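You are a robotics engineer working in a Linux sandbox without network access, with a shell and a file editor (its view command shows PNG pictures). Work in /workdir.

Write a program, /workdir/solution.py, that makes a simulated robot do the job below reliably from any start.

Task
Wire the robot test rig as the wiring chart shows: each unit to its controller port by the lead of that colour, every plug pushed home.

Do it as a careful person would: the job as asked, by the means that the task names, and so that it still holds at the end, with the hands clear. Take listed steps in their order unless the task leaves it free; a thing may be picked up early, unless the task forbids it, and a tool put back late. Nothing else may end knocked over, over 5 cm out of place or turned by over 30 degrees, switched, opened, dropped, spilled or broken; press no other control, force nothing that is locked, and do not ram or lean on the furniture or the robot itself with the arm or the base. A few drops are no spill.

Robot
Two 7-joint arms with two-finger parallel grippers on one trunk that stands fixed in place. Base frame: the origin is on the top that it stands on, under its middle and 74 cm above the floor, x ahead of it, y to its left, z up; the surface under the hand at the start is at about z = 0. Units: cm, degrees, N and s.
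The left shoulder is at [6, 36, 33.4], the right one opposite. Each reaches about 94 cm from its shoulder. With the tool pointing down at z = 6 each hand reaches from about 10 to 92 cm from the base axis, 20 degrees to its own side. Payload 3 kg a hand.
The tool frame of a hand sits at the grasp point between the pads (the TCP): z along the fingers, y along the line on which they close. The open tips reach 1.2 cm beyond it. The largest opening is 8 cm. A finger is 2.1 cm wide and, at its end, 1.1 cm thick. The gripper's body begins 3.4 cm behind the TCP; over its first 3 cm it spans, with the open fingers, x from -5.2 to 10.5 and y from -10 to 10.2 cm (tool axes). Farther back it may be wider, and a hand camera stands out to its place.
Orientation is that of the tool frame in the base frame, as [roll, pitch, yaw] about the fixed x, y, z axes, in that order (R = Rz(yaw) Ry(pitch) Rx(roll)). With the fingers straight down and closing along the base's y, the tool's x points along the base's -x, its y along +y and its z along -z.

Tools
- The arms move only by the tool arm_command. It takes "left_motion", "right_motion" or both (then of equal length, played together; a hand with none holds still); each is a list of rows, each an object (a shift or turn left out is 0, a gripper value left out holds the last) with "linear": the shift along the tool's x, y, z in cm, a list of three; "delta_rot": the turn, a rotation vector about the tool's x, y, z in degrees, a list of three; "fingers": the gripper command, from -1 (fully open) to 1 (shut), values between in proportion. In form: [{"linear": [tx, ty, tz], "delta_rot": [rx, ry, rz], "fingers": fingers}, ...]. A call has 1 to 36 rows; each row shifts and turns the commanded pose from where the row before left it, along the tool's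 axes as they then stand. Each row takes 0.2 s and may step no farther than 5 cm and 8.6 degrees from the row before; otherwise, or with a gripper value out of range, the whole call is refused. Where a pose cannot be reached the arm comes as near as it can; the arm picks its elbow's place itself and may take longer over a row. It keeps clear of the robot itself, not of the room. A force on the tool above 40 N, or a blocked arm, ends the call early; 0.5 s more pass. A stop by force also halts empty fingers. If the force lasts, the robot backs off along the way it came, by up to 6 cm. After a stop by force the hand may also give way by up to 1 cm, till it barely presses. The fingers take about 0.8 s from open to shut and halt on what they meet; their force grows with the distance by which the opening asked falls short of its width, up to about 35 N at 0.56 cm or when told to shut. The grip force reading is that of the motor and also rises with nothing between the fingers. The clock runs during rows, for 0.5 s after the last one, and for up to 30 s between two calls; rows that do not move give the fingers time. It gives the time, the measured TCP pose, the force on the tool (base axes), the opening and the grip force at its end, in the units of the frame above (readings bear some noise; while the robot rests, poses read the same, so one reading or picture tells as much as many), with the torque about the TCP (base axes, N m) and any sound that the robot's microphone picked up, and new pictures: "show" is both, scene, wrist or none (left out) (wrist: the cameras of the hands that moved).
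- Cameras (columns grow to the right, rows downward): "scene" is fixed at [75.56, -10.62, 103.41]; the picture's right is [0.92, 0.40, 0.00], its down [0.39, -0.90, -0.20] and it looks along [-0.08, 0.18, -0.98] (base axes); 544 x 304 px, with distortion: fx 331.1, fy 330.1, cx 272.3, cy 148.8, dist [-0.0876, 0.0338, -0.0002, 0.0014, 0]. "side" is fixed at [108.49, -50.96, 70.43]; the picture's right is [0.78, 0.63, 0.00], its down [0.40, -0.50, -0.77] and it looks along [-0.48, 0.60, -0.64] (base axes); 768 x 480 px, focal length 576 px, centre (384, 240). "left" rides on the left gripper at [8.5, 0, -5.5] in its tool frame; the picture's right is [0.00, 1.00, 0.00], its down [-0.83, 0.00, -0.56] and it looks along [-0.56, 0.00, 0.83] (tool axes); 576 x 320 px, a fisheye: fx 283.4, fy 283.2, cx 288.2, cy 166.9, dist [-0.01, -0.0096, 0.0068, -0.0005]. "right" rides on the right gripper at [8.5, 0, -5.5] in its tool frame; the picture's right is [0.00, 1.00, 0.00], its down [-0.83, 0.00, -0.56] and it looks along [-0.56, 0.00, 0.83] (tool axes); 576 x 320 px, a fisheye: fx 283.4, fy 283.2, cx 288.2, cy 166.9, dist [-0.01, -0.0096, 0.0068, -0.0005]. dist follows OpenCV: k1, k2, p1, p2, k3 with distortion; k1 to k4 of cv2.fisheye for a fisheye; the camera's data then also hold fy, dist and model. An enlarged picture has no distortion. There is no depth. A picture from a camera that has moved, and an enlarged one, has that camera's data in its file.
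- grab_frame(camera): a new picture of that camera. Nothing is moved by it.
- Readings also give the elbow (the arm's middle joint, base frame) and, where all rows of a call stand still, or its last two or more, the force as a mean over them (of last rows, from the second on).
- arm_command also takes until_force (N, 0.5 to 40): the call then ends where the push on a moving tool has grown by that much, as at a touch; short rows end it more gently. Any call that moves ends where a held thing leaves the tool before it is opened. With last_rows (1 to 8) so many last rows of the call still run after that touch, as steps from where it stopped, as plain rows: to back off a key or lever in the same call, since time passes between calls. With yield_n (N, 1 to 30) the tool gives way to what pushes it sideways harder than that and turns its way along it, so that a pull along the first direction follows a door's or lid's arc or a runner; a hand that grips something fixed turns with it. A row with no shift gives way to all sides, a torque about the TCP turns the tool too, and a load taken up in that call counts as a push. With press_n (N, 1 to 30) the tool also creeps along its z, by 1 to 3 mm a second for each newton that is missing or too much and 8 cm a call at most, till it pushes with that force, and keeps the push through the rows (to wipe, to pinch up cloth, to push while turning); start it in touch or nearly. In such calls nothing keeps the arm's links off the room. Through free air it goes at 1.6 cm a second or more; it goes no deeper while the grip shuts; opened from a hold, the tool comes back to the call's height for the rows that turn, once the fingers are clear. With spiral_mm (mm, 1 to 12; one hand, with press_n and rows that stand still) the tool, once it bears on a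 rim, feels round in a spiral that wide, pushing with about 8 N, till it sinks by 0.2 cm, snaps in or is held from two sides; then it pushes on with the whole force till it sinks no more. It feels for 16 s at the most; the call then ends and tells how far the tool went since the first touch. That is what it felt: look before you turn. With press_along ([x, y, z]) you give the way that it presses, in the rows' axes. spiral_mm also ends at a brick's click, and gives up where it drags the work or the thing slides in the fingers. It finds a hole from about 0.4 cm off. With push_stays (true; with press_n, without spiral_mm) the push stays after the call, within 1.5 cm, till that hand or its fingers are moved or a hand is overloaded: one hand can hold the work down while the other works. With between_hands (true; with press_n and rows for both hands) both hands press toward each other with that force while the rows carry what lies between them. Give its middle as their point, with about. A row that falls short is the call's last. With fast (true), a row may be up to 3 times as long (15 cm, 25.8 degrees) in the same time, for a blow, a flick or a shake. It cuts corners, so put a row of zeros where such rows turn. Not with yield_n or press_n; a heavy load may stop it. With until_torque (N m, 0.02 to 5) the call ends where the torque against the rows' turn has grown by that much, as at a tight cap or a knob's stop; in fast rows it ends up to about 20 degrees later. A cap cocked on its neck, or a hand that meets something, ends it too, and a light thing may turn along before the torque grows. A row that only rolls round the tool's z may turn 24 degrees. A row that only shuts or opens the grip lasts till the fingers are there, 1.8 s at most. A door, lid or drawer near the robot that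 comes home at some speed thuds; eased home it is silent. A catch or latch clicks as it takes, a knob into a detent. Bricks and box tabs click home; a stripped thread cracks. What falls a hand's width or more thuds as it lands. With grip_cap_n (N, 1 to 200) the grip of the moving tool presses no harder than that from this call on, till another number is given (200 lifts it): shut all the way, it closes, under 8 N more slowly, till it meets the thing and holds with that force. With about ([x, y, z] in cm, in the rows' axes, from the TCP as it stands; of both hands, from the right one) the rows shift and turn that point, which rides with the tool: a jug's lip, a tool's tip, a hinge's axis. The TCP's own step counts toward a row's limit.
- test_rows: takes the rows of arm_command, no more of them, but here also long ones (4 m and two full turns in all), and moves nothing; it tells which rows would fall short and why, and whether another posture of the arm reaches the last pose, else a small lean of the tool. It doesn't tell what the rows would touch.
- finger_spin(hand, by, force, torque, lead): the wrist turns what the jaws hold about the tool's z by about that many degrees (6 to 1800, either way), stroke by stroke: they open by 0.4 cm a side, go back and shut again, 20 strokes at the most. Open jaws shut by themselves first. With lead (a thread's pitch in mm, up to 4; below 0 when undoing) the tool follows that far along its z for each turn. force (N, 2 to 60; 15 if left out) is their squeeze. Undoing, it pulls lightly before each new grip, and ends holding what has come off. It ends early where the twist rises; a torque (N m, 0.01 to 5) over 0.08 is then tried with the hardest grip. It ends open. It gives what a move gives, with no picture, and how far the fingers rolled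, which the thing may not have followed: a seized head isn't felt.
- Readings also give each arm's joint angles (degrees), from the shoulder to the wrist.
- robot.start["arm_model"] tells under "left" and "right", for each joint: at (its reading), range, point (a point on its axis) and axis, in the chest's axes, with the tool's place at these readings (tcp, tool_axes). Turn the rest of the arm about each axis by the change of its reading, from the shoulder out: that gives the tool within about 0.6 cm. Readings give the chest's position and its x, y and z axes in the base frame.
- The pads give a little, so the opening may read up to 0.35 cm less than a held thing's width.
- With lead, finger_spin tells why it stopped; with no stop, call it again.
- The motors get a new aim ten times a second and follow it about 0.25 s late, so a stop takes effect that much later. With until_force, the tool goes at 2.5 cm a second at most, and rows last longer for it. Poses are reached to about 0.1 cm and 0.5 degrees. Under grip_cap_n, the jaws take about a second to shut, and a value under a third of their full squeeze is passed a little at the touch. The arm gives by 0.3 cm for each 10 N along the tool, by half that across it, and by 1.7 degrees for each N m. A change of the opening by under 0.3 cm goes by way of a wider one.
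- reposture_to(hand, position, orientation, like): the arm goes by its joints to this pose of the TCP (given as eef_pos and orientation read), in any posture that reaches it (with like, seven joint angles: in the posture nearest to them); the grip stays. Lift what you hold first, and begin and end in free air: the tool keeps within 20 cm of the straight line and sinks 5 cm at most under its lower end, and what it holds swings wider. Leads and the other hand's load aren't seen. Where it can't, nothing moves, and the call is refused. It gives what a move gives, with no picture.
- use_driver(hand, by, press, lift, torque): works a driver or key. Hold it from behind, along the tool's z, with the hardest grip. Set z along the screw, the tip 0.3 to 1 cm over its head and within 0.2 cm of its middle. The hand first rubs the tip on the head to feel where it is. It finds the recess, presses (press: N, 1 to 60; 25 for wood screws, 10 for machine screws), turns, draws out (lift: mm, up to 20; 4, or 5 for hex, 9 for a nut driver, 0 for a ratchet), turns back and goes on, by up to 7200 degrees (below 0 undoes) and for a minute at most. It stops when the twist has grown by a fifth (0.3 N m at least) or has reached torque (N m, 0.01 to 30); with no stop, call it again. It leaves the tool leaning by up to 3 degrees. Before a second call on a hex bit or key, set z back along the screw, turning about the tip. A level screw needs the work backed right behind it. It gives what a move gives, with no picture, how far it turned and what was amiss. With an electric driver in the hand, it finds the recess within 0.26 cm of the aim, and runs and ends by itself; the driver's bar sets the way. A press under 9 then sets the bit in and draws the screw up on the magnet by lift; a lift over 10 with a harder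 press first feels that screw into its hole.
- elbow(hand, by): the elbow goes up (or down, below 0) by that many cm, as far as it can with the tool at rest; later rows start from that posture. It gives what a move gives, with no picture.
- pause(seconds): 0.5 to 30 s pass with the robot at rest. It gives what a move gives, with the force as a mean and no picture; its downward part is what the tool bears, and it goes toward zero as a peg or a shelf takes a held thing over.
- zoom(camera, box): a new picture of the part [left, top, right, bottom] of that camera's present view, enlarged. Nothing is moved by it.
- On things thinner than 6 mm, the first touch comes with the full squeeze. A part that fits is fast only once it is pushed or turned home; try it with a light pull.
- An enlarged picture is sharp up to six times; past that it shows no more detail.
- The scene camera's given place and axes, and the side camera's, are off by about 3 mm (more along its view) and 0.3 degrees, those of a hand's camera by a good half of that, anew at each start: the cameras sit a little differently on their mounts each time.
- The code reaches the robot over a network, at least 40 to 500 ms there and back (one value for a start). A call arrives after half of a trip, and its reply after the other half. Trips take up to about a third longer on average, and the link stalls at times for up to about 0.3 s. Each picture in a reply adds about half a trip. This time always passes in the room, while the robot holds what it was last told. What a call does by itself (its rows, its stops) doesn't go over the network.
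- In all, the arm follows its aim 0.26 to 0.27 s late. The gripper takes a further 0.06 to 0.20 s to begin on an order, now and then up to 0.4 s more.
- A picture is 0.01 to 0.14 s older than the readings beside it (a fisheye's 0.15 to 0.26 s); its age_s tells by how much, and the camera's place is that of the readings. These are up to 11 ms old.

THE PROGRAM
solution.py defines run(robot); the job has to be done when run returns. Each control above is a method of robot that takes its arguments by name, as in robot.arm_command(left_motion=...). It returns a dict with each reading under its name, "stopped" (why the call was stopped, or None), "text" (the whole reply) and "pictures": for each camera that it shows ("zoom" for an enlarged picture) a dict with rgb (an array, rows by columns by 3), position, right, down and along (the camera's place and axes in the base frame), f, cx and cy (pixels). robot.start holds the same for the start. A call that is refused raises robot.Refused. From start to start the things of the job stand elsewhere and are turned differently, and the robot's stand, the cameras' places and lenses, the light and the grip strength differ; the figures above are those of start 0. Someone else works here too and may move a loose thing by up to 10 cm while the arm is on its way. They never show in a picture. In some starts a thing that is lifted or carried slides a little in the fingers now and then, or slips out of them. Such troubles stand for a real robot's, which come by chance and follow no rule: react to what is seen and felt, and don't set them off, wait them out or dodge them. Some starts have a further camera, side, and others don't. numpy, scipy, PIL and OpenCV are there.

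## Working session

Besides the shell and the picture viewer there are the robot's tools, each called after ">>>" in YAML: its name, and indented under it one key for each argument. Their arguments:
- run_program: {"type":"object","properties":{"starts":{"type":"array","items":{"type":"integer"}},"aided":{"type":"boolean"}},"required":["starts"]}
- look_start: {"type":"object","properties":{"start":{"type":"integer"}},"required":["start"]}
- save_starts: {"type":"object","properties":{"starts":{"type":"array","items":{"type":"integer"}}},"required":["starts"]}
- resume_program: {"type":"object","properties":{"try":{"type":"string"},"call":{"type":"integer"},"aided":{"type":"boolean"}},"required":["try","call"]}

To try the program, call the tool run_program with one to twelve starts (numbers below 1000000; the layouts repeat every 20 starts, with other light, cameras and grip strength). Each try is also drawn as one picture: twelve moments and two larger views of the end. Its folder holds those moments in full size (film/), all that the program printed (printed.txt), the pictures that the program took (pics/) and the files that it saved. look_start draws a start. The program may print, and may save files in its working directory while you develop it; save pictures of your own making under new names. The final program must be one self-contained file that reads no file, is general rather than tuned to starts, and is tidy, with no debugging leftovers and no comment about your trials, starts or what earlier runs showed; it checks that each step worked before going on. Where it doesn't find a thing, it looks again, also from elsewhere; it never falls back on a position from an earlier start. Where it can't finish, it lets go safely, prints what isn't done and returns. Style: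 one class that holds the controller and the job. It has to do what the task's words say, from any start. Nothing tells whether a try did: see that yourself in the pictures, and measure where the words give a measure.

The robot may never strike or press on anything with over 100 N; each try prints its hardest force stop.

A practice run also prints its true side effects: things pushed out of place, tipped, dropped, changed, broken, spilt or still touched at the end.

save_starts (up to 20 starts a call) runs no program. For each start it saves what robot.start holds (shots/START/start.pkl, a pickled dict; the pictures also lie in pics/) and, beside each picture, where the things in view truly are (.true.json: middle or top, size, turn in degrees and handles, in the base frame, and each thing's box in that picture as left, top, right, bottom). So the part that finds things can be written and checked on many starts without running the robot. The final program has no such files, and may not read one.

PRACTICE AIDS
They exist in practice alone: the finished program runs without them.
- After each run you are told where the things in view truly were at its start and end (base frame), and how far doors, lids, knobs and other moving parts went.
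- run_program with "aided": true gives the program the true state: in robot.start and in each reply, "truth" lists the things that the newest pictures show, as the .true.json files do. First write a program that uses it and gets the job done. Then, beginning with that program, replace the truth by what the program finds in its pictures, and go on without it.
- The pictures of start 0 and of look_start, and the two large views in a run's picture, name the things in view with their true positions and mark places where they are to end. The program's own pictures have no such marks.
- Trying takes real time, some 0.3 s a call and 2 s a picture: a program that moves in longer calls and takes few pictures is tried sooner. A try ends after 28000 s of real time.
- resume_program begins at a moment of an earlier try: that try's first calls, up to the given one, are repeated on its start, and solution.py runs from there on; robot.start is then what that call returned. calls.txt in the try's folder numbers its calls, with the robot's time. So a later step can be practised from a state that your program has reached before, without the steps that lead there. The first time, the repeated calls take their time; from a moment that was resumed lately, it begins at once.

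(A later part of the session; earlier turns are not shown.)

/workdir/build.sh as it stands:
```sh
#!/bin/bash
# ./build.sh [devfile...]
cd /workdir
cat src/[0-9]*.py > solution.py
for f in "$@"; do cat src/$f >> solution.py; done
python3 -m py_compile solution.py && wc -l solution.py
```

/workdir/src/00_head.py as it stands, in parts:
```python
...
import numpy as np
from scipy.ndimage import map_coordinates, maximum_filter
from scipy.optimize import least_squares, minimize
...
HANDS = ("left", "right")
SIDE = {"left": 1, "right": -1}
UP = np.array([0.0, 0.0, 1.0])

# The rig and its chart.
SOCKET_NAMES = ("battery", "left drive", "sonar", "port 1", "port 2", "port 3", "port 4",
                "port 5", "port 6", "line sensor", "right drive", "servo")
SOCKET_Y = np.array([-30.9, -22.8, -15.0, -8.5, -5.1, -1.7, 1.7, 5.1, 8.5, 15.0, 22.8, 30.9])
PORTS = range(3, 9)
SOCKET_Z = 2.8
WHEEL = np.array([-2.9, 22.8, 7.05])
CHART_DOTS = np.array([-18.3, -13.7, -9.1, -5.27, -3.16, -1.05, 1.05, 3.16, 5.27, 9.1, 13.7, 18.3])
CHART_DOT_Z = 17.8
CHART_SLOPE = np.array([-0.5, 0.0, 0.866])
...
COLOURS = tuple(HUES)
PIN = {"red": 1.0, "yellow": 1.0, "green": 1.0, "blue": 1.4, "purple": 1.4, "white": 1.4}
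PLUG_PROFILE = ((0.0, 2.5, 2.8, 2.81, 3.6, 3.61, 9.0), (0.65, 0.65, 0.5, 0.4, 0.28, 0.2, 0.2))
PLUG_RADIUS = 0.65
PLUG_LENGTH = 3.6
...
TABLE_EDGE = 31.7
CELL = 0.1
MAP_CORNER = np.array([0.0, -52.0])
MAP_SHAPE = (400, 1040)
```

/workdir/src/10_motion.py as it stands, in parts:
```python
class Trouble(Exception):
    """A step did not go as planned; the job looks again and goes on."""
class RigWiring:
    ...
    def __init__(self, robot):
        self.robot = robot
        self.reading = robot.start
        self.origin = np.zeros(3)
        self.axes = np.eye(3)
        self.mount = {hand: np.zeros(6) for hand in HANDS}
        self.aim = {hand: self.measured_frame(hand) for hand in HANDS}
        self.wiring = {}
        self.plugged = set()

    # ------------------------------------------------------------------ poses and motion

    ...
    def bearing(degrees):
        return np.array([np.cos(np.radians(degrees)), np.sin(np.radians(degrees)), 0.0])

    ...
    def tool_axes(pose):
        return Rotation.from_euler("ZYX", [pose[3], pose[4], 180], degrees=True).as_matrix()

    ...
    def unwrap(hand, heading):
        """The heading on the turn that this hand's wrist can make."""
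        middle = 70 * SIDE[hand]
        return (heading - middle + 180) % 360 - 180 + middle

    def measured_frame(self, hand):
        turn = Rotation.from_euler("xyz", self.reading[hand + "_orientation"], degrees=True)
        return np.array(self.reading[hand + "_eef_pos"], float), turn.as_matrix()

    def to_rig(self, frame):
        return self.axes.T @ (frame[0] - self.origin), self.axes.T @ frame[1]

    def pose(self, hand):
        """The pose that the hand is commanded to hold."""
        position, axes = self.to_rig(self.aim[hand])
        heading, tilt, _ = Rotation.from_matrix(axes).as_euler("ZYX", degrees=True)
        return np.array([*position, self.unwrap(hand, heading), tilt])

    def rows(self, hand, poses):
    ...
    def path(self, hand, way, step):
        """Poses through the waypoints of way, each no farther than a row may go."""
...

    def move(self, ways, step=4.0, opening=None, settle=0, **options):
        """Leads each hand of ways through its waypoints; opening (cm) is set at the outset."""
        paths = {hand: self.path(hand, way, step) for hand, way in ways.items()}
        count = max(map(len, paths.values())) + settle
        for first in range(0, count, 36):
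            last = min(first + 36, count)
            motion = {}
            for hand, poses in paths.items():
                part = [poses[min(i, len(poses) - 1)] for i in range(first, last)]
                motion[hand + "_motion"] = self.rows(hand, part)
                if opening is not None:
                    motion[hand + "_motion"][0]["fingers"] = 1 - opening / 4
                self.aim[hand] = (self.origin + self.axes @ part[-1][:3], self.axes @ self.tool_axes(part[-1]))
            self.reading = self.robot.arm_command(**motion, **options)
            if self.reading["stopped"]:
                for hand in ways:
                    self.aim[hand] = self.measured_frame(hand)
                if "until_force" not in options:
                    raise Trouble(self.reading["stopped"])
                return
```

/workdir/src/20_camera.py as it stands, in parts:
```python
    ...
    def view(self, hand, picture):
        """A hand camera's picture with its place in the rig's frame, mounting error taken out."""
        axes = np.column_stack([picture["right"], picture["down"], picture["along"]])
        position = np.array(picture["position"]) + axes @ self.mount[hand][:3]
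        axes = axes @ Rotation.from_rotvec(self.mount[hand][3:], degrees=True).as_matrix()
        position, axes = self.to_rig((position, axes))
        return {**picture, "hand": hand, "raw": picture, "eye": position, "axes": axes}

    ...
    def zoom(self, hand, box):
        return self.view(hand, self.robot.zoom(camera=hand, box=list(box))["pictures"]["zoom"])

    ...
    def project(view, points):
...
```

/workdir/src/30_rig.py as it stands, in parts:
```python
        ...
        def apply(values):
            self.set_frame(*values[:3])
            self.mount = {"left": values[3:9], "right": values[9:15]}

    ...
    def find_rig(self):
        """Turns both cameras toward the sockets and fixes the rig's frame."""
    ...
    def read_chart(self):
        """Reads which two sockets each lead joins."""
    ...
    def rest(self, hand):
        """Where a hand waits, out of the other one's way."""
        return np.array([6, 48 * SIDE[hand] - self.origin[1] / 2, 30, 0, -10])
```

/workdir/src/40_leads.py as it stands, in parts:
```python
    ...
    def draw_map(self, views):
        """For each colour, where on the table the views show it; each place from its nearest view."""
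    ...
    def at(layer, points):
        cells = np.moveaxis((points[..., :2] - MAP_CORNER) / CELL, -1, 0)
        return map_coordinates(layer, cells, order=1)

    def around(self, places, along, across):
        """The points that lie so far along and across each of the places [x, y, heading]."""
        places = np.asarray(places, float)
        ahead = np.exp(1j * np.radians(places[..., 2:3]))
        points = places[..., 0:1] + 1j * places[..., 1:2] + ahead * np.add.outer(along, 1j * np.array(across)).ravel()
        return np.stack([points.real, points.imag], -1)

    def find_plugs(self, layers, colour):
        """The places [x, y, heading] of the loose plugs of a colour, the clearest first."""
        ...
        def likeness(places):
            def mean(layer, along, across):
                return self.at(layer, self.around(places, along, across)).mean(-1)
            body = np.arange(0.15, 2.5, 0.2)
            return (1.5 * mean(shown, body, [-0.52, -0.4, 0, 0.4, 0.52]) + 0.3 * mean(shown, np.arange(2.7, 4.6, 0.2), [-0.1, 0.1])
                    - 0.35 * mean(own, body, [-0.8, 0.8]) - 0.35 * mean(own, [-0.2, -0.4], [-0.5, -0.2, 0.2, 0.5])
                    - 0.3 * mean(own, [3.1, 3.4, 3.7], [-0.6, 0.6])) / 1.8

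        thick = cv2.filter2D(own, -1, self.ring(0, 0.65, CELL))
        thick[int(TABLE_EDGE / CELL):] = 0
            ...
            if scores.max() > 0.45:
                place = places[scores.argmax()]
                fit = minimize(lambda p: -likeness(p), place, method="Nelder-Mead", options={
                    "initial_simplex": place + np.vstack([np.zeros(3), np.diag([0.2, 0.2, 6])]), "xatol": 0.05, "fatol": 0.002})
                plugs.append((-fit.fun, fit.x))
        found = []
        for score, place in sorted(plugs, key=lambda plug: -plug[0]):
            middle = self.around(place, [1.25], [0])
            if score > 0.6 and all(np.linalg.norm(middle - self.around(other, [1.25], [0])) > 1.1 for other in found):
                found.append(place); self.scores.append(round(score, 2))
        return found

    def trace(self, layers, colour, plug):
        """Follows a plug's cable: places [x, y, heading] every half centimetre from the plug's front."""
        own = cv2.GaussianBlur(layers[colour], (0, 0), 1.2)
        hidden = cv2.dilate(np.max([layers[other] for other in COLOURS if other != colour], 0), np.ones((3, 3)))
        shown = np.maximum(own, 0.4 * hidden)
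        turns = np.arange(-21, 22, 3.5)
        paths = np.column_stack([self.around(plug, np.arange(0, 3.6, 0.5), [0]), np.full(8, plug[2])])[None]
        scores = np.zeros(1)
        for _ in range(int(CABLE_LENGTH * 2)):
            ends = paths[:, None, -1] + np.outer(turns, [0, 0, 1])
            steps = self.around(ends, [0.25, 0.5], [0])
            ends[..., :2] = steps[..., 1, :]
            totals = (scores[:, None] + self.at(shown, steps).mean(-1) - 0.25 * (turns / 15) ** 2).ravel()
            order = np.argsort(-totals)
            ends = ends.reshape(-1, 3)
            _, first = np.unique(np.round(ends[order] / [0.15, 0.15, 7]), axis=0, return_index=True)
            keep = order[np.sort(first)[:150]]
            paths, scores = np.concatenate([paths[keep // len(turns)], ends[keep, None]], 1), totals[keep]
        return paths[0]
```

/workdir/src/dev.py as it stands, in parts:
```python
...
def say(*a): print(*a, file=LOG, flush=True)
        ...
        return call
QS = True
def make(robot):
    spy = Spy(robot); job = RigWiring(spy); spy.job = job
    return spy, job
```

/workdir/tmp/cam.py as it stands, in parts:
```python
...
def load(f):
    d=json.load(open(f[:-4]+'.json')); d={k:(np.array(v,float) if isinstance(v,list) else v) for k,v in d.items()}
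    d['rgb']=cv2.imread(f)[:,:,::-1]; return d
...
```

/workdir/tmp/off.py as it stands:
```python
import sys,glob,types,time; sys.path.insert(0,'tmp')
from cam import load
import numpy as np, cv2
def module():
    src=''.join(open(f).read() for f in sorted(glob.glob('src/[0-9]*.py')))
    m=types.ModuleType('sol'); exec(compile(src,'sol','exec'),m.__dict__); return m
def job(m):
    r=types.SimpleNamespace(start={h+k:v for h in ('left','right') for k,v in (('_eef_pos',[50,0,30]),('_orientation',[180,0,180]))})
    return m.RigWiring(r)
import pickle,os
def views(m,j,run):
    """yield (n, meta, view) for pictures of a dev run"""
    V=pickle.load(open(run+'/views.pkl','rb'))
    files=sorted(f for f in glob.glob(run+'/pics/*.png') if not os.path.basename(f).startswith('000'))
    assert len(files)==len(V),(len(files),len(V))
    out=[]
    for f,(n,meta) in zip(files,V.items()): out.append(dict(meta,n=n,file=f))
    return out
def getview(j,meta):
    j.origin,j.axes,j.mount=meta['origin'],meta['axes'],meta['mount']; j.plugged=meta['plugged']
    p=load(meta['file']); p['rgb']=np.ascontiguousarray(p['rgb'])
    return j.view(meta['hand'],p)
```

View /workdir/tmp/m.jpg

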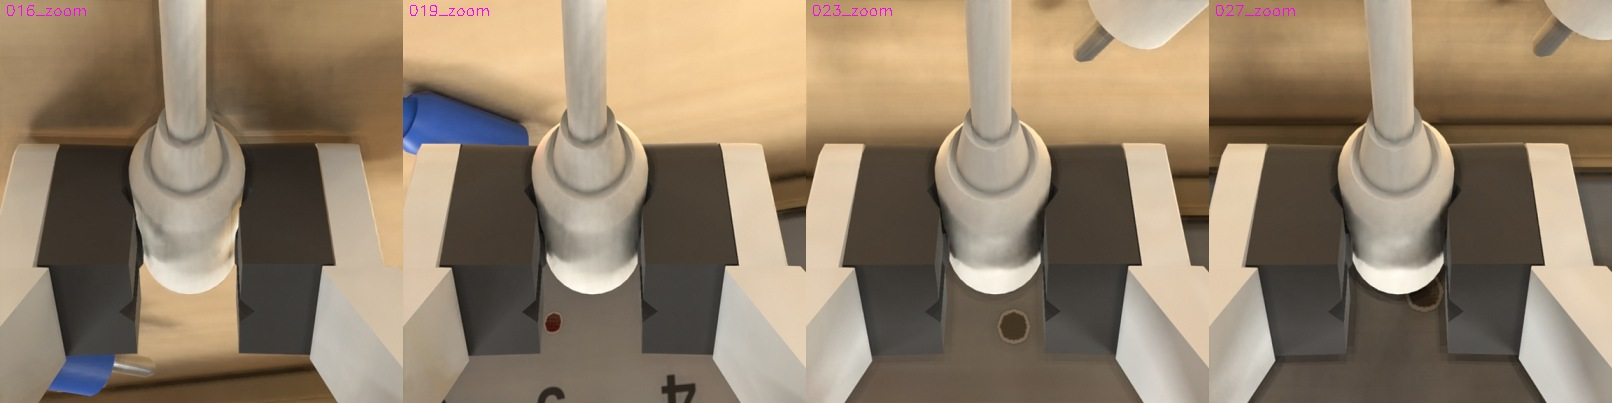

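```bash
cd /workdir && python3 - <<'EOF'
p='src/00_head.py'
s=open(p).read()
s=s.replace('from scipy.ndimage import map_coordinates, maximum_filter','from scipy.ndimage import distance_transform_edt, map_coordinates, maximum_filter')
s=s.replace('''PLUG_PROFILE = ((0.0, 2.5, 2.8, 2.81, 3.6, 3.61, 9.0), (0.65, 0.65, 0.5, 0.4, 0.28, 0.2, 0.2))
''','')
s=s.replace('''UP = np.array([0.0, 0.0, 1.0])
''','''UP = np.array([0.0, 0.0, 1.0])
RISE = np.array([0.0, 0.0, 1.0, 0.0, 0.0])

# The arms. HULL holds points on the underside of the gripper's body and camera, in tool axes.
SHOULDER = {"left": np.array([6.0, 36.0, 33.4]), "right": np.array([6.0, -36.0, 33.4])}
HULL = np.array([(x, y, -3.4) for x in (-3.2, 0, 3.2) for y in np.linspace(-10.2, 10.2, 15)]
                + [(x, y, z) for x, z in ((-5.2, -3.4), (7.0, -4.8), (9.6, -4.8), (10.5, -6.0))
                   for y in np.linspace(-3, 3, 5)])
CARRY_Z = 7.0
OPENING = 2.3
''')
s=s.replace('''MAP_SHAPE = (400, 1040)
''','''MAP_SHAPE = (400, 1040)
''')
s=s.replace('''        self.plugged = set()
''','''        self.plugged = set()
        self.chance = np.random.default_rng(0)
''')
open(p,'w').write(s)

p='src/10_motion.py'
s=open(p).read()
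a=s.index('    def move(')
s=s[:a]+'''    def move(self, ways, step=4.0, opening=None, settle=1, touch=False, **options):
        """Leads each hand of ways through its waypoints; opening (cm) is set at the outset.

        With touch, the move may end early by force, and tells whether it did.
        """
        paths = {hand: self.path(hand, way, step) for hand, way in ways.items()}
        count = max(map(len, paths.values())) + settle
        for first in range(0, count, 36):
            motion = {}
            for hand, poses in paths.items():
                part = [poses[min(i, len(poses) - 1)] for i in range(first, min(first + 36, count))]
                motion[hand + "_motion"] = self.rows(hand, part)
                if opening is not None:
                    motion[hand + "_motion"][0]["fingers"] = 1 - opening / 4
                self.aim[hand] = (self.origin + self.axes @ part[-1][:3], self.axes @ self.tool_axes(part[-1]))
            self.reading = self.robot.arm_command(**motion, **options)
            for hand in ways:
                self.follow(hand, bool(self.reading["stopped"]) or "press_n" in options)
            if self.reading["stopped"]:
                if touch:
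                    return True
                raise Trouble(self.reading["stopped"])
        return False

    def follow(self, hand, fully):
        """Keeps the record of the commanded pose in step with the readings."""
        (position, axes), (there, turned) = self.aim[hand], self.measured_frame(hand)
        turn = Rotation.from_matrix(turned @ axes.T).as_rotvec()
        if self.force(hand) > 4 and not fully:
            return
        if fully or np.linalg.norm(there - position) > 0.35 or np.linalg.norm(turn) > 0.015:
            self.aim[hand] = (there, turned)
        else:
            self.aim[hand] = (position + 0.25 * (there - position), Rotation.from_rotvec(0.25 * turn).as_matrix() @ axes)

    def force(self, hand):
        return np.linalg.norm(self.reading[hand + "_force"])

    def here(self, hand):
        """The measured place and axes of the hand."""
        return self.to_rig(self.measured_frame(hand))

    def settle_at(self, hand, pose, **options):
        """Goes to a pose and takes out most of the error with which the arm arrives."""
        self.move({hand: pose}, settle=2, **options)
        for _ in range(3):
            miss = pose[:3] - self.here(hand)[0]
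            if np.linalg.norm(miss) < 0.07:
                return
            self.move({hand: self.pose(hand) + [*miss, 0, 0]}, settle=2)

    def heights(self, points):
        """How high the rig, its plugs and the chart may stand at these points."""
        x, y = points[..., 0], points[..., 1]
        height = np.where((x < 0.5) & (abs(y) < 35.5), 5.9, 0.0)
        height = np.where((x < -0.8) & (abs(y) > 10.5) & (abs(y) < 35.5), 8.0, height)
        for socket in self.plugged:
            height = np.maximum(height, 3.5 * ((x < 4.5) & (abs(y - SOCKET_Y[socket]) < 1.2)))
        return np.maximum(height, np.minimum(1.73 * (-6 - x), 28) * (abs(y) < 30))

    def fits(self, hand, poses):
        """Whether the arm reaches each pose with room to spare, and the hand stays off the rig."""
        poses = np.atleast_2d(poses)
        axes = Rotation.from_euler("ZYX", np.column_stack([poses[:, 3:], np.full(len(poses), 180)]),
                                   degrees=True).as_matrix()
        hull = poses[:, None, :3] + HULL @ axes.transpose(0, 2, 1)
        clear = (hull[..., 2] > self.heights(hull) + 0.3).all(1)
        fingers = axes[:, :, 2] @ self.axes.T
        arm = self.origin + poses[:, :3] @ self.axes.T - 20.7 * fingers - SHOULDER[hand]
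        along = (arm * fingers).sum(1)
        stretch = np.hypot(np.sqrt((arm ** 2).sum(1) - along ** 2) - 8.8, along)
        twist = SIDE[hand] * (poses[:, 3] - 1.3 * np.degrees(np.arctan2(arm[:, 1], arm[:, 0])))
        return clear & (stretch < 68) & (twist > -27) & (twist < 280)

'''
open(p,'w').write(s)

p='src/40_leads.py'
s=open(p).read()
s=s.replace('''            body = np.arange(0.15, 2.5, 0.2)
            return (1.5 * mean(shown, body, [-0.52, -0.4, 0, 0.4, 0.52]) + 0.3 * mean(shown, np.arange(2.7, 4.6, 0.2), [-0.1, 0.1])
                    - 0.35 * mean(own, body, [-0.8, 0.8]) - 0.35 * mean(own, [-0.2, -0.4], [-0.5, -0.2, 0.2, 0.5])
                    - 0.3 * mean(own, [3.1, 3.4, 3.7], [-0.6, 0.6])) / 1.8
''','''            body = np.arange(0.15, 2.5, 0.2)
            tail = np.min([mean(shown, [s], np.array([-0.2, -0.1, 0, 0.1, 0.2]) * (s - 3)) for s in (4.2, 5.0)], 0)
            return (1.5 * mean(shown, body, [-0.52, -0.4, 0, 0.4, 0.52]) + 0.3 * mean(shown, np.arange(2.7, 4.2, 0.2), [-0.1, 0.1])
                    - 0.35 * mean(own, body, [-0.8, 0.8]) - 0.35 * mean(own, [-0.2, -0.4], [-0.5, -0.2, 0.2, 0.5])
                    - 0.3 * mean(own, [3.1, 3.4, 3.7], [-0.6, 0.6]) - 0.5 * np.maximum(1 - 8 * tail, 0)) / 1.8
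''')
s=s.replace('''            if score > 0.6 and all(np.linalg.norm(middle - self.around(other, [1.25], [0])) > 1.1 for other in found):
                found.append(place); self.scores.append(round(score, 2))
        return found
''','''            seated = any(np.linalg.norm(middle - [0, SOCKET_Y[socket]]) < 2.2 and place[0] < 0.6 for socket in self.plugged)
            apart = all(np.linalg.norm(middle - self.around(other, [1.25], [0])) > 1.1 for other in found)
            if score > 0.6 and apart and not seated:
                found.append(place); self.scores = getattr(self, "scores", []) + [round(score, 2)]
        return found
''')
s=s.replace('''        return paths[0]
''','''        support = np.cumsum(self.at(shown, paths[0]) - 0.3)
        return paths[0][:max(support.argmax() + 1, 8)]

    def survey(self, attempt=0):
        """Maps the table with both hands' cameras; from another place at each attempt."""
        x, y = ((19, 20), (15, 23), (21, 17), (12, 19))[attempt % 4]
        self.move({hand: [x, y * SIDE[hand], 30, 0, -12] for hand in HANDS}, settle=2)
        return self.draw_map([self.zoom(hand, (125, 0, 451, 240)) for hand in HANDS])

    def fit_plug(self, view, front, axes, spans):
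        """The place and pitch of a plug near front, by its edges; its cable runs along axes' x.

        spans tells how far to search along, across and above it (cm) and in pitch (degrees).
        Gives the plug's front, its pitch and how well the edges show.
        """
        image = cv2.GaussianBlur(np.log(view["rgb"].astype(np.float32) + 12), (0, 0), 1.2)
        eye = (view["eye"] - front) @ axes
        roll = np.arctan2(eye[1], eye[2])
        rims = ((0.0, 0.65, np.linspace(-45, 45, 19)), (2.5, 0.65, np.r_[-130:-79:7, 81:131:7]),
                (3.6, 0.28, np.r_[-130:-79:25, 80:131:25]))
        edges = [(s, r, a) for s, r, angles in rims for a in angles]
        edges += [(s, 0.4 - 0.15 * (s - 2.8), a) for s in np.linspace(3.25, 3.55, 3) for a in (-90, 90)]
        s, radius, angle = np.transpose(edges)
        outward = np.column_stack([0 * s, np.sin(np.radians(angle) + roll), np.cos(np.radians(angle) + roll)])
        model = np.outer(s, [1, 0, 0]) + radius[:, None] * outward
        normals = self.project(view, front + (model + 0.01 * outward) @ axes.T) - self.project(view, front + model @ axes.T)
        normals /= np.linalg.norm(normals, axis=1, keepdims=True)

        def sharpness(trials, width):
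            pitch = Rotation.from_euler("y", trials[:, 3:], degrees=True).as_matrix()
            points = trials[:, None, :3] + [1.5, 0, 0] + (model - [1.5, 0, 0]) @ pitch.transpose(0, 2, 1)
            pixels = self.project(view, front + points @ axes.T)
            inner, outer = (cv2.remap(image, (pixels + side * width * normals).astype(np.float32), None, cv2.INTER_LINEAR)
                            for side in (-1, 1))
            return np.tanh(np.linalg.norm(outer - inner, axis=-1) / 0.5).mean(1)

        scale = view["f"] / np.linalg.norm(eye)
        best, spans = np.zeros((1, 4)), np.array(spans, float)
        for shrink, count, keep in ((1, 30000, 40), (0.15, 20000, 20), (0.05, 10000, 5), (0.02, 5000, 1)):
            trials = best[self.chance.integers(len(best), size=count)] + self.chance.uniform(-1, 1, (count, 4)) * spans * shrink
            scores = sharpness(trials, max(1.5, 0.05 * scale * shrink ** 0.5))
            best = trials[np.argsort(-scores)[:keep]]
        shift, pitch = best[0, :3], best[0, 3]
        shift = shift + 1.5 * np.array([1 - np.cos(np.radians(pitch)), 0, np.sin(np.radians(pitch))])
        return front + axes @ shift, pitch, scores.max()
''')
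open(p,'w').write(s)
EOF
cat > tmp/t.py <<'EOF'
from off import *
m=module(); j=job(m)
np.set_printoptions(precision=2,suppress=True)
from scipy.spatial.transform import Rotation as R
for n in (16,19,23,27):
    v=j.view('right',load(f'runs/004_start0/pics/0{n}_zoom.png'))
    A=v['axes']; tool=A@np.array([[0,1,0],[-.829,0,-.559],[-.559,0,.829]]); tcp=v['eye']-tool@[8.5,0,-5.5]
    hd=np.degrees(np.arctan2(tool[1,0],tool[0,0])); ax=R.from_euler('z',hd,degrees=True).as_matrix()
    t=time.time()
    f,p,s=j.fit_plug(v,tcp+ax@[-1.5,0,-.8],ax,[1,.25,.8,15])
    print(tcp,(f-tcp)@ax,round(p,1),round(s,2),round(time.time()-t,2))
EOF
python3 tmp/t.py; python3 tmp/lm.py runs/006_start16 runs/007_start0
```

```text
006_start16  r[0.69] y[0.9  0.85] g[0.94 0.93] b[0.93 0.92] p[0.94 0.94] w[0.92 0.74] 0.4 1.2
007_start0  r[0.95 0.94] y[0.87 0.85] g[0.94 0.93] b[0.93 0.91] p[0.86 0.86] w[0.93 0.92] 0.4 1.1Traceback (most recent call last):
  File "/workdir/tmp/t.py", line 10, in <module>
    f,p,s=j.fit_plug(v,tcp+ax@[-1.5,0,-.8],ax,[1,.25,.8,15])
          ~~~~~~~~~~^^^^^^^^^^^^^^^^^^^^^^^^^^^^^^^^^^^^^^^^
  File "sol", line 543, in fit_plug
AttributeError: 'RigWiring' object has no attribute 'chance'
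```

```bash
cd /workdir && sed -i 's/^        self.plugged = set()$/        self.plugged = set()\n        self.chance = np.random.default_rng(0)/' src/10_motion.py && cat > tmp/fv.py <<'EOF'
import numpy as np,cv2
from scipy.spatial.transform import Rotation as R
def draw(j,v,f,ax,p):
    im=np.ascontiguousarray(v['rgb'][:,:,::-1]).copy()
    A=ax@R.from_euler('y',p,degrees=True).as_matrix()
    a=np.radians(np.arange(0,360,10))
    for s,r in ((0,.65),(2.5,.65),(2.8,.5),(2.8,.4),(3.6,.28)):
        P=f+np.column_stack([s+0*a,r*np.sin(a),r*np.cos(a)])@A.T
        for u in j.project(v,P): cv2.circle(im,tuple((u*16).astype(int).tolist()),16,(255,0,255),-1,cv2.LINE_AA,4)
    return im
EOF
cat >> tmp/t.py <<'EOF'
    import fv; ims=globals().get('ims',[])+[fv.draw(j,v,f,ax,p)[100:480,130:420]]
cv2.imwrite('tmp/m.jpg',np.hstack(ims))
EOF
python3 tmp/t.py
```

```text
[58.15  0.02  1.43] [-1.62  0.17 -0.63] -0.5 0.72 0.48
[58.01  0.09  5.47] [-1.7   0.18 -0.64] 0.4 0.85 0.38
[52.18 -2.93  3.57] [-1.78  0.18 -0.66] 1.1 0.85 0.39
[49.52 -2.85  3.42] [-1.52  0.17 -0.59] -0.6 0.91 0.38
```

View /workdir/tmp/m.jpg

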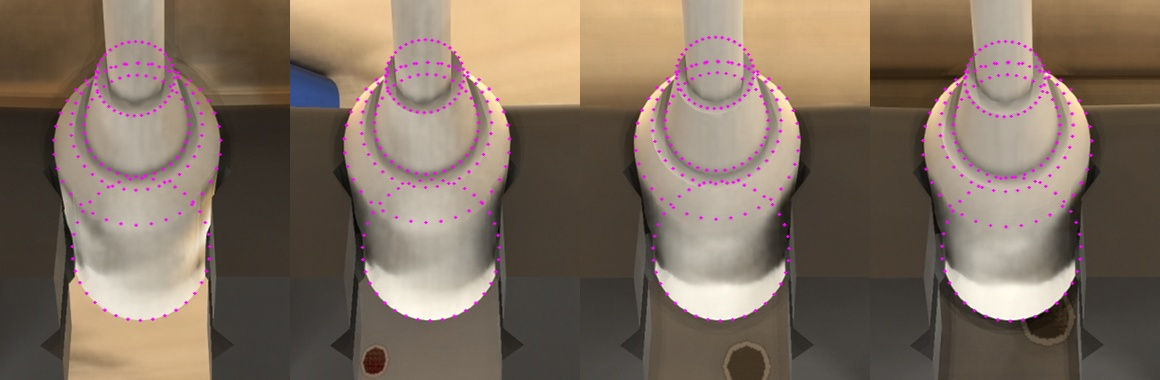

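```bash
cd /workdir && cat > src/50_handle.py <<'EOF'

    # ------------------------------------------------------------------ handling a lead

    @staticmethod
    def other(hand):
        return HANDS[1 - HANDS.index(hand)]

    def grip_poses(self, hand, places, tilt, along=1.5):
        """The poses that grip what lies on the table so far along each place [x, y, heading]."""
        places = np.atleast_2d(places)
        return np.column_stack([self.around(places, [along], [0])[:, 0], np.full(len(places), 1.32 + 0.0145 * tilt),
                                self.unwrap(hand, places[:, 2]), np.full(len(places), tilt)])

    @staticmethod
    def socket_pose(socket, out, tilt):
        return np.array([out + 1.5, SOCKET_Y[socket], SOCKET_Z + 0.85, 0, tilt])

    def clutter(self, layers, place, along, inner, opening):
        """How much cable (cm2) lies where the fingers would come down and close around a place."""
        taken = np.max(list(layers.values()), 0)
        across = np.arange(inner, opening / 2 + 1.5, CELL)
        points = self.around(place, along + np.arange(-1.5, 1.25, CELL), np.r_[-across, across])
        return np.clip(2 * self.at(taken, points) - 0.6, 0, 1).sum(-1) * CELL ** 2

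    def is_clear(self, layers, colour, plug):
        """Whether a plug can be gripped without another lead's cable."""
        foreign = np.max([layers[other] for other in COLOURS if other != colour], 0)
        covered = (self.at(foreign, self.around(plug, np.arange(0.3, 2.8, CELL), np.arange(-0.4, 0.5, CELL))) > 0.6).sum()
        return covered < 8 and self.clutter(layers, plug, 1.5, 0.95, OPENING) < 0.15

    def inserter(self, plug, socket):
        """The hand and tilt with which a plug can be taken to its socket, or None."""
        for hand in HANDS[::1 if self.origin[1] + SOCKET_Y[socket] > 0 else -1]:
            for tilt in (15, 20):
                poses = [self.grip_poses(hand, plug, tilt)[0], self.socket_pose(socket, 0.2, tilt), self.socket_pose(socket, 5, tilt)]
                if self.fits(hand, poses).all() and abs(poses[0][3]) < 170:
                    return hand, tilt
        return None

    def look_closely(self, hand, colour, plug):
        """Looks at a plug from nearby: its place and the map of what lies around it."""
        pose = self.grip_poses(hand, plug, 0, along=0.5)[0] + 12 * RISE
        self.move({hand: [[*pose[:2], 20, *pose[3:]], pose], self.other(hand): self.rest(self.other(hand))}, opening=8)
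        layers = self.draw_map([self.zoom(hand, (188, 10, 388, 210))])
        near = [found for found in self.find_plugs(layers, colour) if np.linalg.norm(found[:2] - plug[:2]) < 2]
        if not near:
            raise Trouble("the plug is no longer there")
        found = min(near, key=lambda found: np.linalg.norm(found[:2] - plug[:2]))
        return found + 0.25 * self.bearing(found[2]), layers

    def grip(self, hand, pose, opening, widths):
        """Comes down around something and shuts the fingers; its width has to lie within widths."""
        self.move({hand: pose + 6 * RISE}, opening=opening)
        self.settle_at(hand, pose + 1.8 * RISE)
        self.move({hand: self.pose(hand) - (self.here(hand)[0][2] - pose[2]) * RISE}, step=0.6, touch=True, until_force=6)
        if self.here(hand)[0][2] > pose[2] + 0.5:
            raise Trouble("the fingers came down on something")
        self.move({hand: self.pose(hand)}, opening=0)
        if not widths[0] < self.reading[hand + "_width"] < widths[1]:
            raise Trouble("the grip missed")

    def carry(self, hand, way):
        """Takes what is held through the waypoints, and gives up where the lead catches."""
        self.move({hand: way}, step=2.5, until_force=7)

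    def let_go(self, hand):
        """Opens the fingers a little and draws the hand up and away."""
        self.move({hand: self.pose(hand)}, opening=OPENING)
        pose = self.pose(hand)
        self.move({hand: [pose + 2.5 * RISE, pose + (14 - pose[2]) * RISE]})

    def held_plug(self, hand):
        """How the plug sits in the hand: its front from the TCP, in axes that lie level, and its pitch."""
        position, axes = self.here(hand)
        level = Rotation.from_euler("z", np.arctan2(axes[1, 0], axes[0, 0])).as_matrix()
        view = self.zoom(hand, (228, 200, 348, 320))
        front, pitch, sharpness = self.fit_plug(view, position + level @ [-1.5, 0, -0.85], level, (1.0, 0.2, 0.8, 15))
        if sharpness < 0.4:
            raise Trouble("the plug is not seen in the hand")
        return (front - position) @ level * [1, 0, 1], pitch

    def plug_in(self, hand, tilt, colour, plug, socket):
        """Takes a plug from the table and pushes it home in its socket."""
        plug, layers = self.look_closely(hand, colour, plug)
        pose = self.grip_poses(hand, plug, tilt)[0]
        if not (self.is_clear(layers, colour, plug) and self.fits(hand, pose).all()):
            return False
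        self.grip(hand, pose, OPENING, (0.9, 1.4))
        raised = pose + (CARRY_Z - pose[2]) * RISE
        before = self.socket_pose(socket, 4.5, tilt)
        above = before + (CARRY_Z - before[2]) * RISE
        aside = np.array([max(raised[0], 8), *above[1:]])
        self.carry(hand, [raised, (raised + aside * 3) / 4, above, before + RISE])
        self.push_home(hand, colour, socket)
        self.plugged.add(socket)
        self.let_go(hand)
        return True

    def push_home(self, hand, colour, socket):
        offset, pitch = self.held_plug(hand)
        say("held", offset, round(pitch, 1))
        tilt = np.clip(self.pose(hand)[4] - pitch, 12, 30) if abs(pitch) > 3 else self.pose(hand)[4]
        offset = Rotation.from_euler("y", tilt - self.pose(hand)[4], degrees=True).apply(offset)
        home = np.array([*([0, SOCKET_Y[socket], SOCKET_Z] - offset), 0, tilt])
        self.settle_at(hand, home + [PIN[colour] + 0.6, 0, 0, 0, 0])
        inward = self.here(hand)[1].T @ [-1, 0, 0]
        self.move({hand: self.pose(hand)}, touch=True, press_n=25, press_along=inward.tolist(), spiral_mm=4)
        say("pressed", self.here(hand)[0] - home[:3], self.reading["text"][-400:])
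        if self.here(hand)[0][0] > home[0] + 0.45:
            raise Trouble("the plug did not go in")
        self.move({hand: self.pose(hand)})
        self.move({hand: self.pose(hand) + [0.5, 0, 0, 0, 0]}, step=0.1, touch=True, until_force=4)
        say("pulled", self.here(hand)[0] - home[:3])
        self.move({hand: self.pose(hand) - [1.0, 0, 0, 0, 0]}, step=0.2, touch=True, until_force=15)
        say("pushed", self.here(hand)[0] - home[:3])
        self.move({hand: self.pose(hand)})

    def plan_shift(self, layers, colour, cable, socket, anchor):
        """A hand, its grip on the lead near a plug, and where to take that so the plug can be taken up.

        anchor is the socket that holds the lead's other end, or None.
        """
        foreign = np.max([layers[other] for other in COLOURS if other != colour], 0)
        room = distance_transform_edt(np.maximum(foreign, self.far_part(layers[colour], cable)) < 0.5) * CELL
        goals = np.stack(np.meshgrid(np.arange(5, 24.1, 1.5), np.arange(-40, 40.1, 1.5), np.arange(-90, 91, 15.0)), -1).reshape(-1, 3)
        goals[:, :2] += self.chance.uniform(-0.7, 0.7, 2)
        space = self.at(room, self.around(goals, [0, 1.5, 3], [0])).min(1)
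        usable = np.zeros(len(goals), bool)
        for hand in HANDS:
            if self.fits(hand, self.socket_pose(socket, 5, 15)).all():
                margin = goals - [0, 0, 15 * SIDE[hand]]
                usable |= self.fits(hand, self.grip_poses(hand, margin, 15)) & self.fits(hand, self.grip_poses(hand, goals, 15, 3.0))
        tail = cable[min(30, len(cable) - 1), :2]
        natural = np.degrees(np.arctan2(tail[1] - goals[:, 1], tail[0] - goals[:, 0]))
        travel = np.linalg.norm(goals[:, :2] - cable[0, :2], axis=1)
        cost = (0.3 * travel + 0.1 * abs(goals[:, 1] - SOCKET_Y[socket]) + 0.05 * abs((goals[:, 2] - natural + 180) % 360 - 180)
                + 12 * np.maximum(3.6 - space, 0) + 40 * ~usable + 2 * np.maximum(4 - travel, 0)
                + 1.0 * np.maximum(4 - (goals[:, 0] - cable[0, 0]), 0) * (travel < 12))
        if anchor is not None:
            rear = self.around(goals, [6], [0])[:, 0]
            cost += 20 * np.maximum(np.linalg.norm(rear - [6, SOCKET_Y[anchor]], axis=1) - 26, 0)
        best = (np.inf, None)
        for index in [3, *range(10, min(len(cable), 50))]:
            along, place = index / 2, cable[index]
            if index == 3:
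                crowd = 0.0 if self.is_clear(layers, colour, cable[0]) else np.inf
            else:
                crowd = self.clutter(layers, place, 0, 0.55, 1.6) + (self.at(layers[colour], cable[index - 2:index + 3]) < 0.5).sum()
            ends = np.column_stack([self.around(goals, [along], [0])[:, 0], goals[:, 2]])
            turn = (goals[:, 2] - cable[0, 2] + 180) % 360 - 180
            for hand in HANDS:
                for flip in (0, 180):
                    start = self.grip_poses(hand, place + [0, 0, flip], 0, 0)[0]
                    penalty = 1.5 * along + 60 * crowd + 0.01 * abs(start[3])
                    if penalty > best[0] or not self.fits(hand, start).all():
                        continue
                    poses = self.grip_poses(hand, ends, 0, 0)
                    poses[:, 3] = start[3] + turn
                    total = np.where(self.fits(hand, poses) & (ends[:, 0] < TABLE_EDGE - 3), cost + penalty, np.inf)
                    if total.min() < best[0]:
                        best = (total.min(), (hand, along, start, poses[total.argmin()]))
        if best[1] is None:
            raise Trouble("the lead cannot be gripped anywhere")
        say("shift plan", round(best[0], 1), best[1])
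        return best[1]

    def far_part(self, layer, cable):
        """A lead's layer without the stretch next to one plug."""
        layer = layer.copy()
        cells = np.round((cable[:30, 1::-1] - MAP_CORNER[::-1]) / CELL).astype(np.int32)
        return cv2.polylines(layer, [cells], False, 0.0, 17)

    def shift(self, layers, colour, cable, socket, anchor):
        """Lays a plug where it is free and within reach of a hand that reaches its socket."""
        hand, along, start, end = self.plan_shift(layers, colour, cable, socket, anchor)
        self.move({hand: [*start[:2], 20, *start[3:]], self.other(hand): self.rest(self.other(hand))})
        if along < PLUG_LENGTH:
            self.grip(hand, start, OPENING, (0.9, 1.4))
        else:
            self.grip(hand, start - 0.15 * RISE, 1.6, (-1, 0.6))
        self.carry(hand, [start + 3.5 * RISE, end + 3.5 * RISE])
        self.move({hand: end + 0.3 * RISE}, step=1.0, touch=True, until_force=5)
        self.let_go(hand)

    def recover(self):
        """Lays down whatever a hand holds and takes both hands up."""
        for hand in HANDS:
            pose = self.pose(hand)
            if pose[2] > 13:
                continue
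            if self.reading[hand + "_width"] < 1.5:
                pose[0] = max(pose[0], 9)
                self.move({hand: pose}, touch=True, until_force=8)
                pose = self.pose(hand)
                self.move({hand: pose + (2.0 - pose[2]) * RISE}, step=1.0, touch=True, until_force=5)
            self.let_go(hand)
EOF
cat > src/60_job.py <<'EOF'

    # ------------------------------------------------------------------ the job

    def open_sockets(self, colour):
        return [socket for socket in self.wiring[colour] if socket not in self.plugged]

    def next_lead(self, layers, colours):
        """The lead that will, once it is wired, lie over the fewest loose plugs."""
        plugs = {colour: self.find_plugs(layers, colour)[:2] for colour in colours}

        def covered(colour):
            low, high = SOCKET_Y[self.wiring[colour]]
            return sum(1 / (1 + np.exp(abs(plug[1] - (low + high) / 2) - (high - low) / 2 - 2))
                       for other in colours if other != colour for plug in plugs[other])
        return min(colours, key=covered)

    def next_end(self, layers, colour):
        """The cable from the plug that is to go in next, and its socket.

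        The two ends keep their sides, so that the lead is not twisted, and the one that moves
        away from the other goes first.
        """
        sockets = self.open_sockets(colour)
        cables = [self.trace(layers, colour, plug) for plug in self.find_plugs(layers, colour)[:len(sockets)]]
        if not cables:
            raise Trouble(f"no {colour} plug is in sight")
        if len(sockets) == 1:
            return cables[0], sockets[0]
        bends = [cable[-1, 2] - cable[0, 2] for cable in cables]
        if len(cables) == 1:
            return cables[0], sockets[int(bends[0] < 0)]
        lean = bends[0] - bends[1] + 10 * (cables[1][0, 1] - cables[0][0, 1]) / 6
        right, left = cables if lean > 0 else cables[::-1]
        if right[0, 1] - SOCKET_Y[sockets[0]] > SOCKET_Y[sockets[1]] - left[0, 1]:
            return right, sockets[0]
        return left, sockets[1]

    def advance(self, layers, colour):
        """Plugs in one end of a lead, or lays it where that can be done."""
        cable, socket = self.next_end(layers, colour)
        choice = self.inserter(cable[0], socket)
        say("==", colour, "to", socket, "plug", cable[0], len(cable), choice, self.is_clear(layers, colour, cable[0]), self.scores[-3:])
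        save(self, layers, cable)
        if choice and self.is_clear(layers, colour, cable[0]) and self.plug_in(*choice, colour, cable[0], socket):
            return
        anchors = [other for other in self.wiring[colour] if other in self.plugged]
        self.shift(layers, colour, cable, socket, anchors[0] if anchors else None)

    def wire(self):
        colour, setbacks = None, 0
        for _ in range(32):
            colours = [name for name in COLOURS if self.open_sockets(name)]
            if not colours:
                return
            try:
                layers = self.survey(setbacks)
                if colour not in colours:
                    colour = self.next_lead(layers, colours)
                self.advance(layers, colour)
                setbacks = 0
            except Trouble as trouble:
                say("TROUBLE", trouble)
                setbacks += 1
                self.recover()

    def run(self):
        self.find_rig()
        self.read_chart()
        self.wire()
        self.survey()
        self.move({hand: self.rest(hand) for hand in HANDS})
EOF
cat >> src/dev.py <<'EOF'
PAL = dict(red=(0,0,220), yellow=(0,200,230), green=(0,170,0), blue=(230,80,0), purple=(170,0,150), white=(255,255,255))
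NSAVE = [0]
def save(j, L, cable=()):
    im = np.full(MAP_SHAPE + (3,), 90, np.float32)
    for c in L: im += L[c][..., None] * (np.array(PAL[c]) - im)
    im = im.astype(np.uint8)
    px = lambda p: tuple(((np.array(p[:2]) - MAP_CORNER) / CELL)[::-1].round().astype(int).tolist())
    for p in cable: cv2.circle(im, px(p), 0, (0, 0, 0), -1)
    if len(cable): cv2.circle(im, px(cable[0]), 9, (255, 255, 0), 2)
    for i, y in enumerate(SOCKET_Y): cv2.circle(im, px([0, y]), 4, (0, 255, 0) if i in j.plugged else (0, 0, 0), -1)
    NSAVE[0] += 1
    cv2.putText(im, f'{NSAVE[0]} #{j.robot.n}', (5, 30), 0, 1, (255, 0, 255), 2)
    cv2.imwrite(f'map{NSAVE[0]:02d}.png', im[:360, 60:980])
    pickle.dump(dict(layers={c: (v * 255).astype(np.uint8) for c, v in L.items()}, plugged=set(j.plugged), origin=j.origin, axes=j.axes, mount=j.mount, wiring=j.wiring), open(f'map{NSAVE[0]:02d}.pkl', 'wb'))
EOF
cat > src/x2.py <<'EOF'

def run(robot):
    spy, j = make(robot)
    try:
        j.run()
    except Exception:
        say(traceback.format_exc()); print(traceback.format_exc()[-300:])
    print('plugged', len(j.plugged), 'maps', NSAVE[0])
EOF
sed -i 's/^QS = True/QS = False/' src/dev.py
./build.sh dev.py x2.py
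cat > tmp/t.py <<'EOF'
from off import *
m=module(); j=job(m); m.say=print
np.set_printoptions(precision=2,suppress=True)
for run in sorted(glob.glob('runs/007_*')):
    V=[v for v in views(m,j,run) if 'zoom' in v['file'] and 'find_rig' not in v['by'] and 'read_chart' not in v['by']]
    L=j.draw_map([getview(j,v) for v in V[:2]])
    j.wiring={'red': [0, 3], 'yellow': [1, 5], 'green': [6, 10], 'blue': [2, 7], 'purple': [8, 11], 'white': [4, 9]}
    print(run,j.origin,j.next_lead(L,list(m.COLOURS)))
    for c in m.COLOURS:
        cable,s=j.next_end(L,c); ch=j.inserter(cable[0],s); cl=j.is_clear(L,c,cable[0])
        if not(ch and cl):
            print(c,s,cable[0],len(cable),ch,cl,end=' '); t=time.time(); j.plan_shift(L,c,cable,s,None); 
EOF
time python3 tmp/t.py
```

```text
878 solution.py
runs/007_start0 [46.07  1.98  0.  ] yellow
red 0 [10.77  4.58  4.14] 76 ('right', 20) False shift plan 14.2 ('left', 5.5, array([16.25,  4.97,  1.32,  4.14,  0.  ]), array([21.19,  1.68,  1.32, -0.  ,  0.  ]))
purple 11 [  6.76 -32.24  11.73] 76 None False shift plan 28.4 ('right', 9.0, array([ 15.56, -30.38,   1.32,  15.23,   0.  ]), array([ 13.36, -12.18,   1.32,   3.5 ,   0.  ]))
runs/007_start10 [41.02 17.03  0.  ] white
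green 6 [  2.39  24.04 -20.69] 76 None True shift plan 18.5 ('left', 5.5, array([  7.53,  22.1 ,   1.32, -20.69,   0.  ]), array([13.75, 34.  ,  1.32, 15.  ,  0.  ]))
white 9 [ 2.94 -1.05 13.5 ] 76 None True shift plan 11.0 ('left', 5.0, array([ 7.82,  0.03,  1.32, 10.  ,  0.  ]), array([12.98,  0.62,  1.32, 11.5 ,  0.  ]))
runs/007_start3 [46.06  7.    0.  ] yellow
purple 11 [ 10.83 -25.7  -16.06] 76 None True shift plan 15.4 ('right', 1.5, array([ 12.27, -26.12,   1.32, -16.06,   0.  ]), array([  8.01,  -0.78,   1.32, -15.  ,   0.  ]))
white 9 [  2.21 -10.47  29.77] 76 None True shift plan 14.0 ('left', 6.5, array([ 7.9 , -7.33,  1.32, 26.27,  0.  ]), array([12.57, -4.45,  1.32, 26.5 ,  0.  ]))
runs/007_start5 [41.01 -3.07  0.  ] yellow
green 6 [  5.81  28.76 -35.42] 76 None True shift plan 12.1 ('left', 5.0, array([  9.88,  25.86,   1.32, -35.42,   0.  ]), array([ 14.33,  21.35,   1.32, -30.  ,   0.  ]))
blue 2 [1.18 8.96 1.94] 76 None True shift plan 15.5 ('left', 5.0, array([ 6.18,  9.04,  1.32, -1.56,  0.  ]), array([15.82, -6.95,  1.32, 86.5 ,  0.  ]))
purple 11 [ 14.04 -24.61 -25.45] 76 None False shift plan 18.5 ('right', 5.0, array([ 18.58, -26.7 ,   1.32, -21.95,   0.  ]), array([ 16.51, -11.44,   1.32,   3.5 ,   0.  ]))
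white 9 [ 4.24 -4.22 35.34] 76 None True shift plan 14.6 ('left', 5.0, array([ 8.37, -1.41,  1.32, 28.34,  0.  ]), array([15.22, -6.61,  1.32, 83.  ,  0.  ]))
runs/007_start6 [46.06 -2.92  0.  ] purple
red 0 [13.25 -0.79  5.42] 76 ('right', 20) False shift plan 13.1 ('left', 5.0, array([18.22, -0.35,  1.32,  1.92,  0.  ]), array([21.38, -5.49,  1.32, 41.5 ,  0.  ]))
purple 11 [  9.64 -30.51  42.14] 76 None True shift plan 16.1 ('right', 1.5, array([  10.75,  -29.51,    1.32, -137.86,    0.  ]), array([  11.24,   -9.79,    1.32, -180.  ,    0.  ]))
white 9 [ 1.44 -1.88 17.23] 76 None True shift plan 12.9 ('left', 5.0, array([ 6.23, -0.46,  1.32, 10.23,  0.  ]), array([9.99, 0.13, 1.32, 8.  , 0.  ]))
runs/007_start8 [41.03 -3.04  0.  ] yellow
green 6 [  0.69  23.96 -28.58] 76 None True shift plan 17.7 ('left', 9.0, array([  8.59,  19.66,   1.32, -28.58,   0.  ]), array([ 13.49,  17.67,   1.32, -30.  ,   0.  ]))
blue 2 [  2.64  10.94 -12.52] 76 None True shift plan 15.7 ('left', 5.0, array([  7.51,   9.83,   1.32, -12.52,   0.  ]), array([ 9.59, -7.29,  1.32, 30.  ,  0.  ]))
purple 11 [ 11.6  -34.54  34.17] 76 None False shift plan 30.8 ('right', 10.5, array([ 20.29, -28.67,   1.32,  30.67,   0.  ]), array([15.76, -8.66,  1.32, -3.5 ,  0.  ]))
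real	0m32.631s
user	0m31.029s
sys	0m1.728s
```

```bash
cd /workdir && sed -i 's/for tilt in (15, 20):/for tilt in (17, 21):/; s/self.socket_pose(socket, 5, 15)/self.socket_pose(socket, 5, 17)/; s/self.grip_poses(hand, margin, 15)/self.grip_poses(hand, margin, 17)/; s/self.grip_poses(hand, goals, 15, 3.0)/self.grip_poses(hand, goals, 17, 3.0)/' src/50_handle.py && sed -i 's/for _ in range(32):/for _ in range(4):/' src/60_job.py && ./build.sh dev.py x2.py
```

```text
878 solution.py
```

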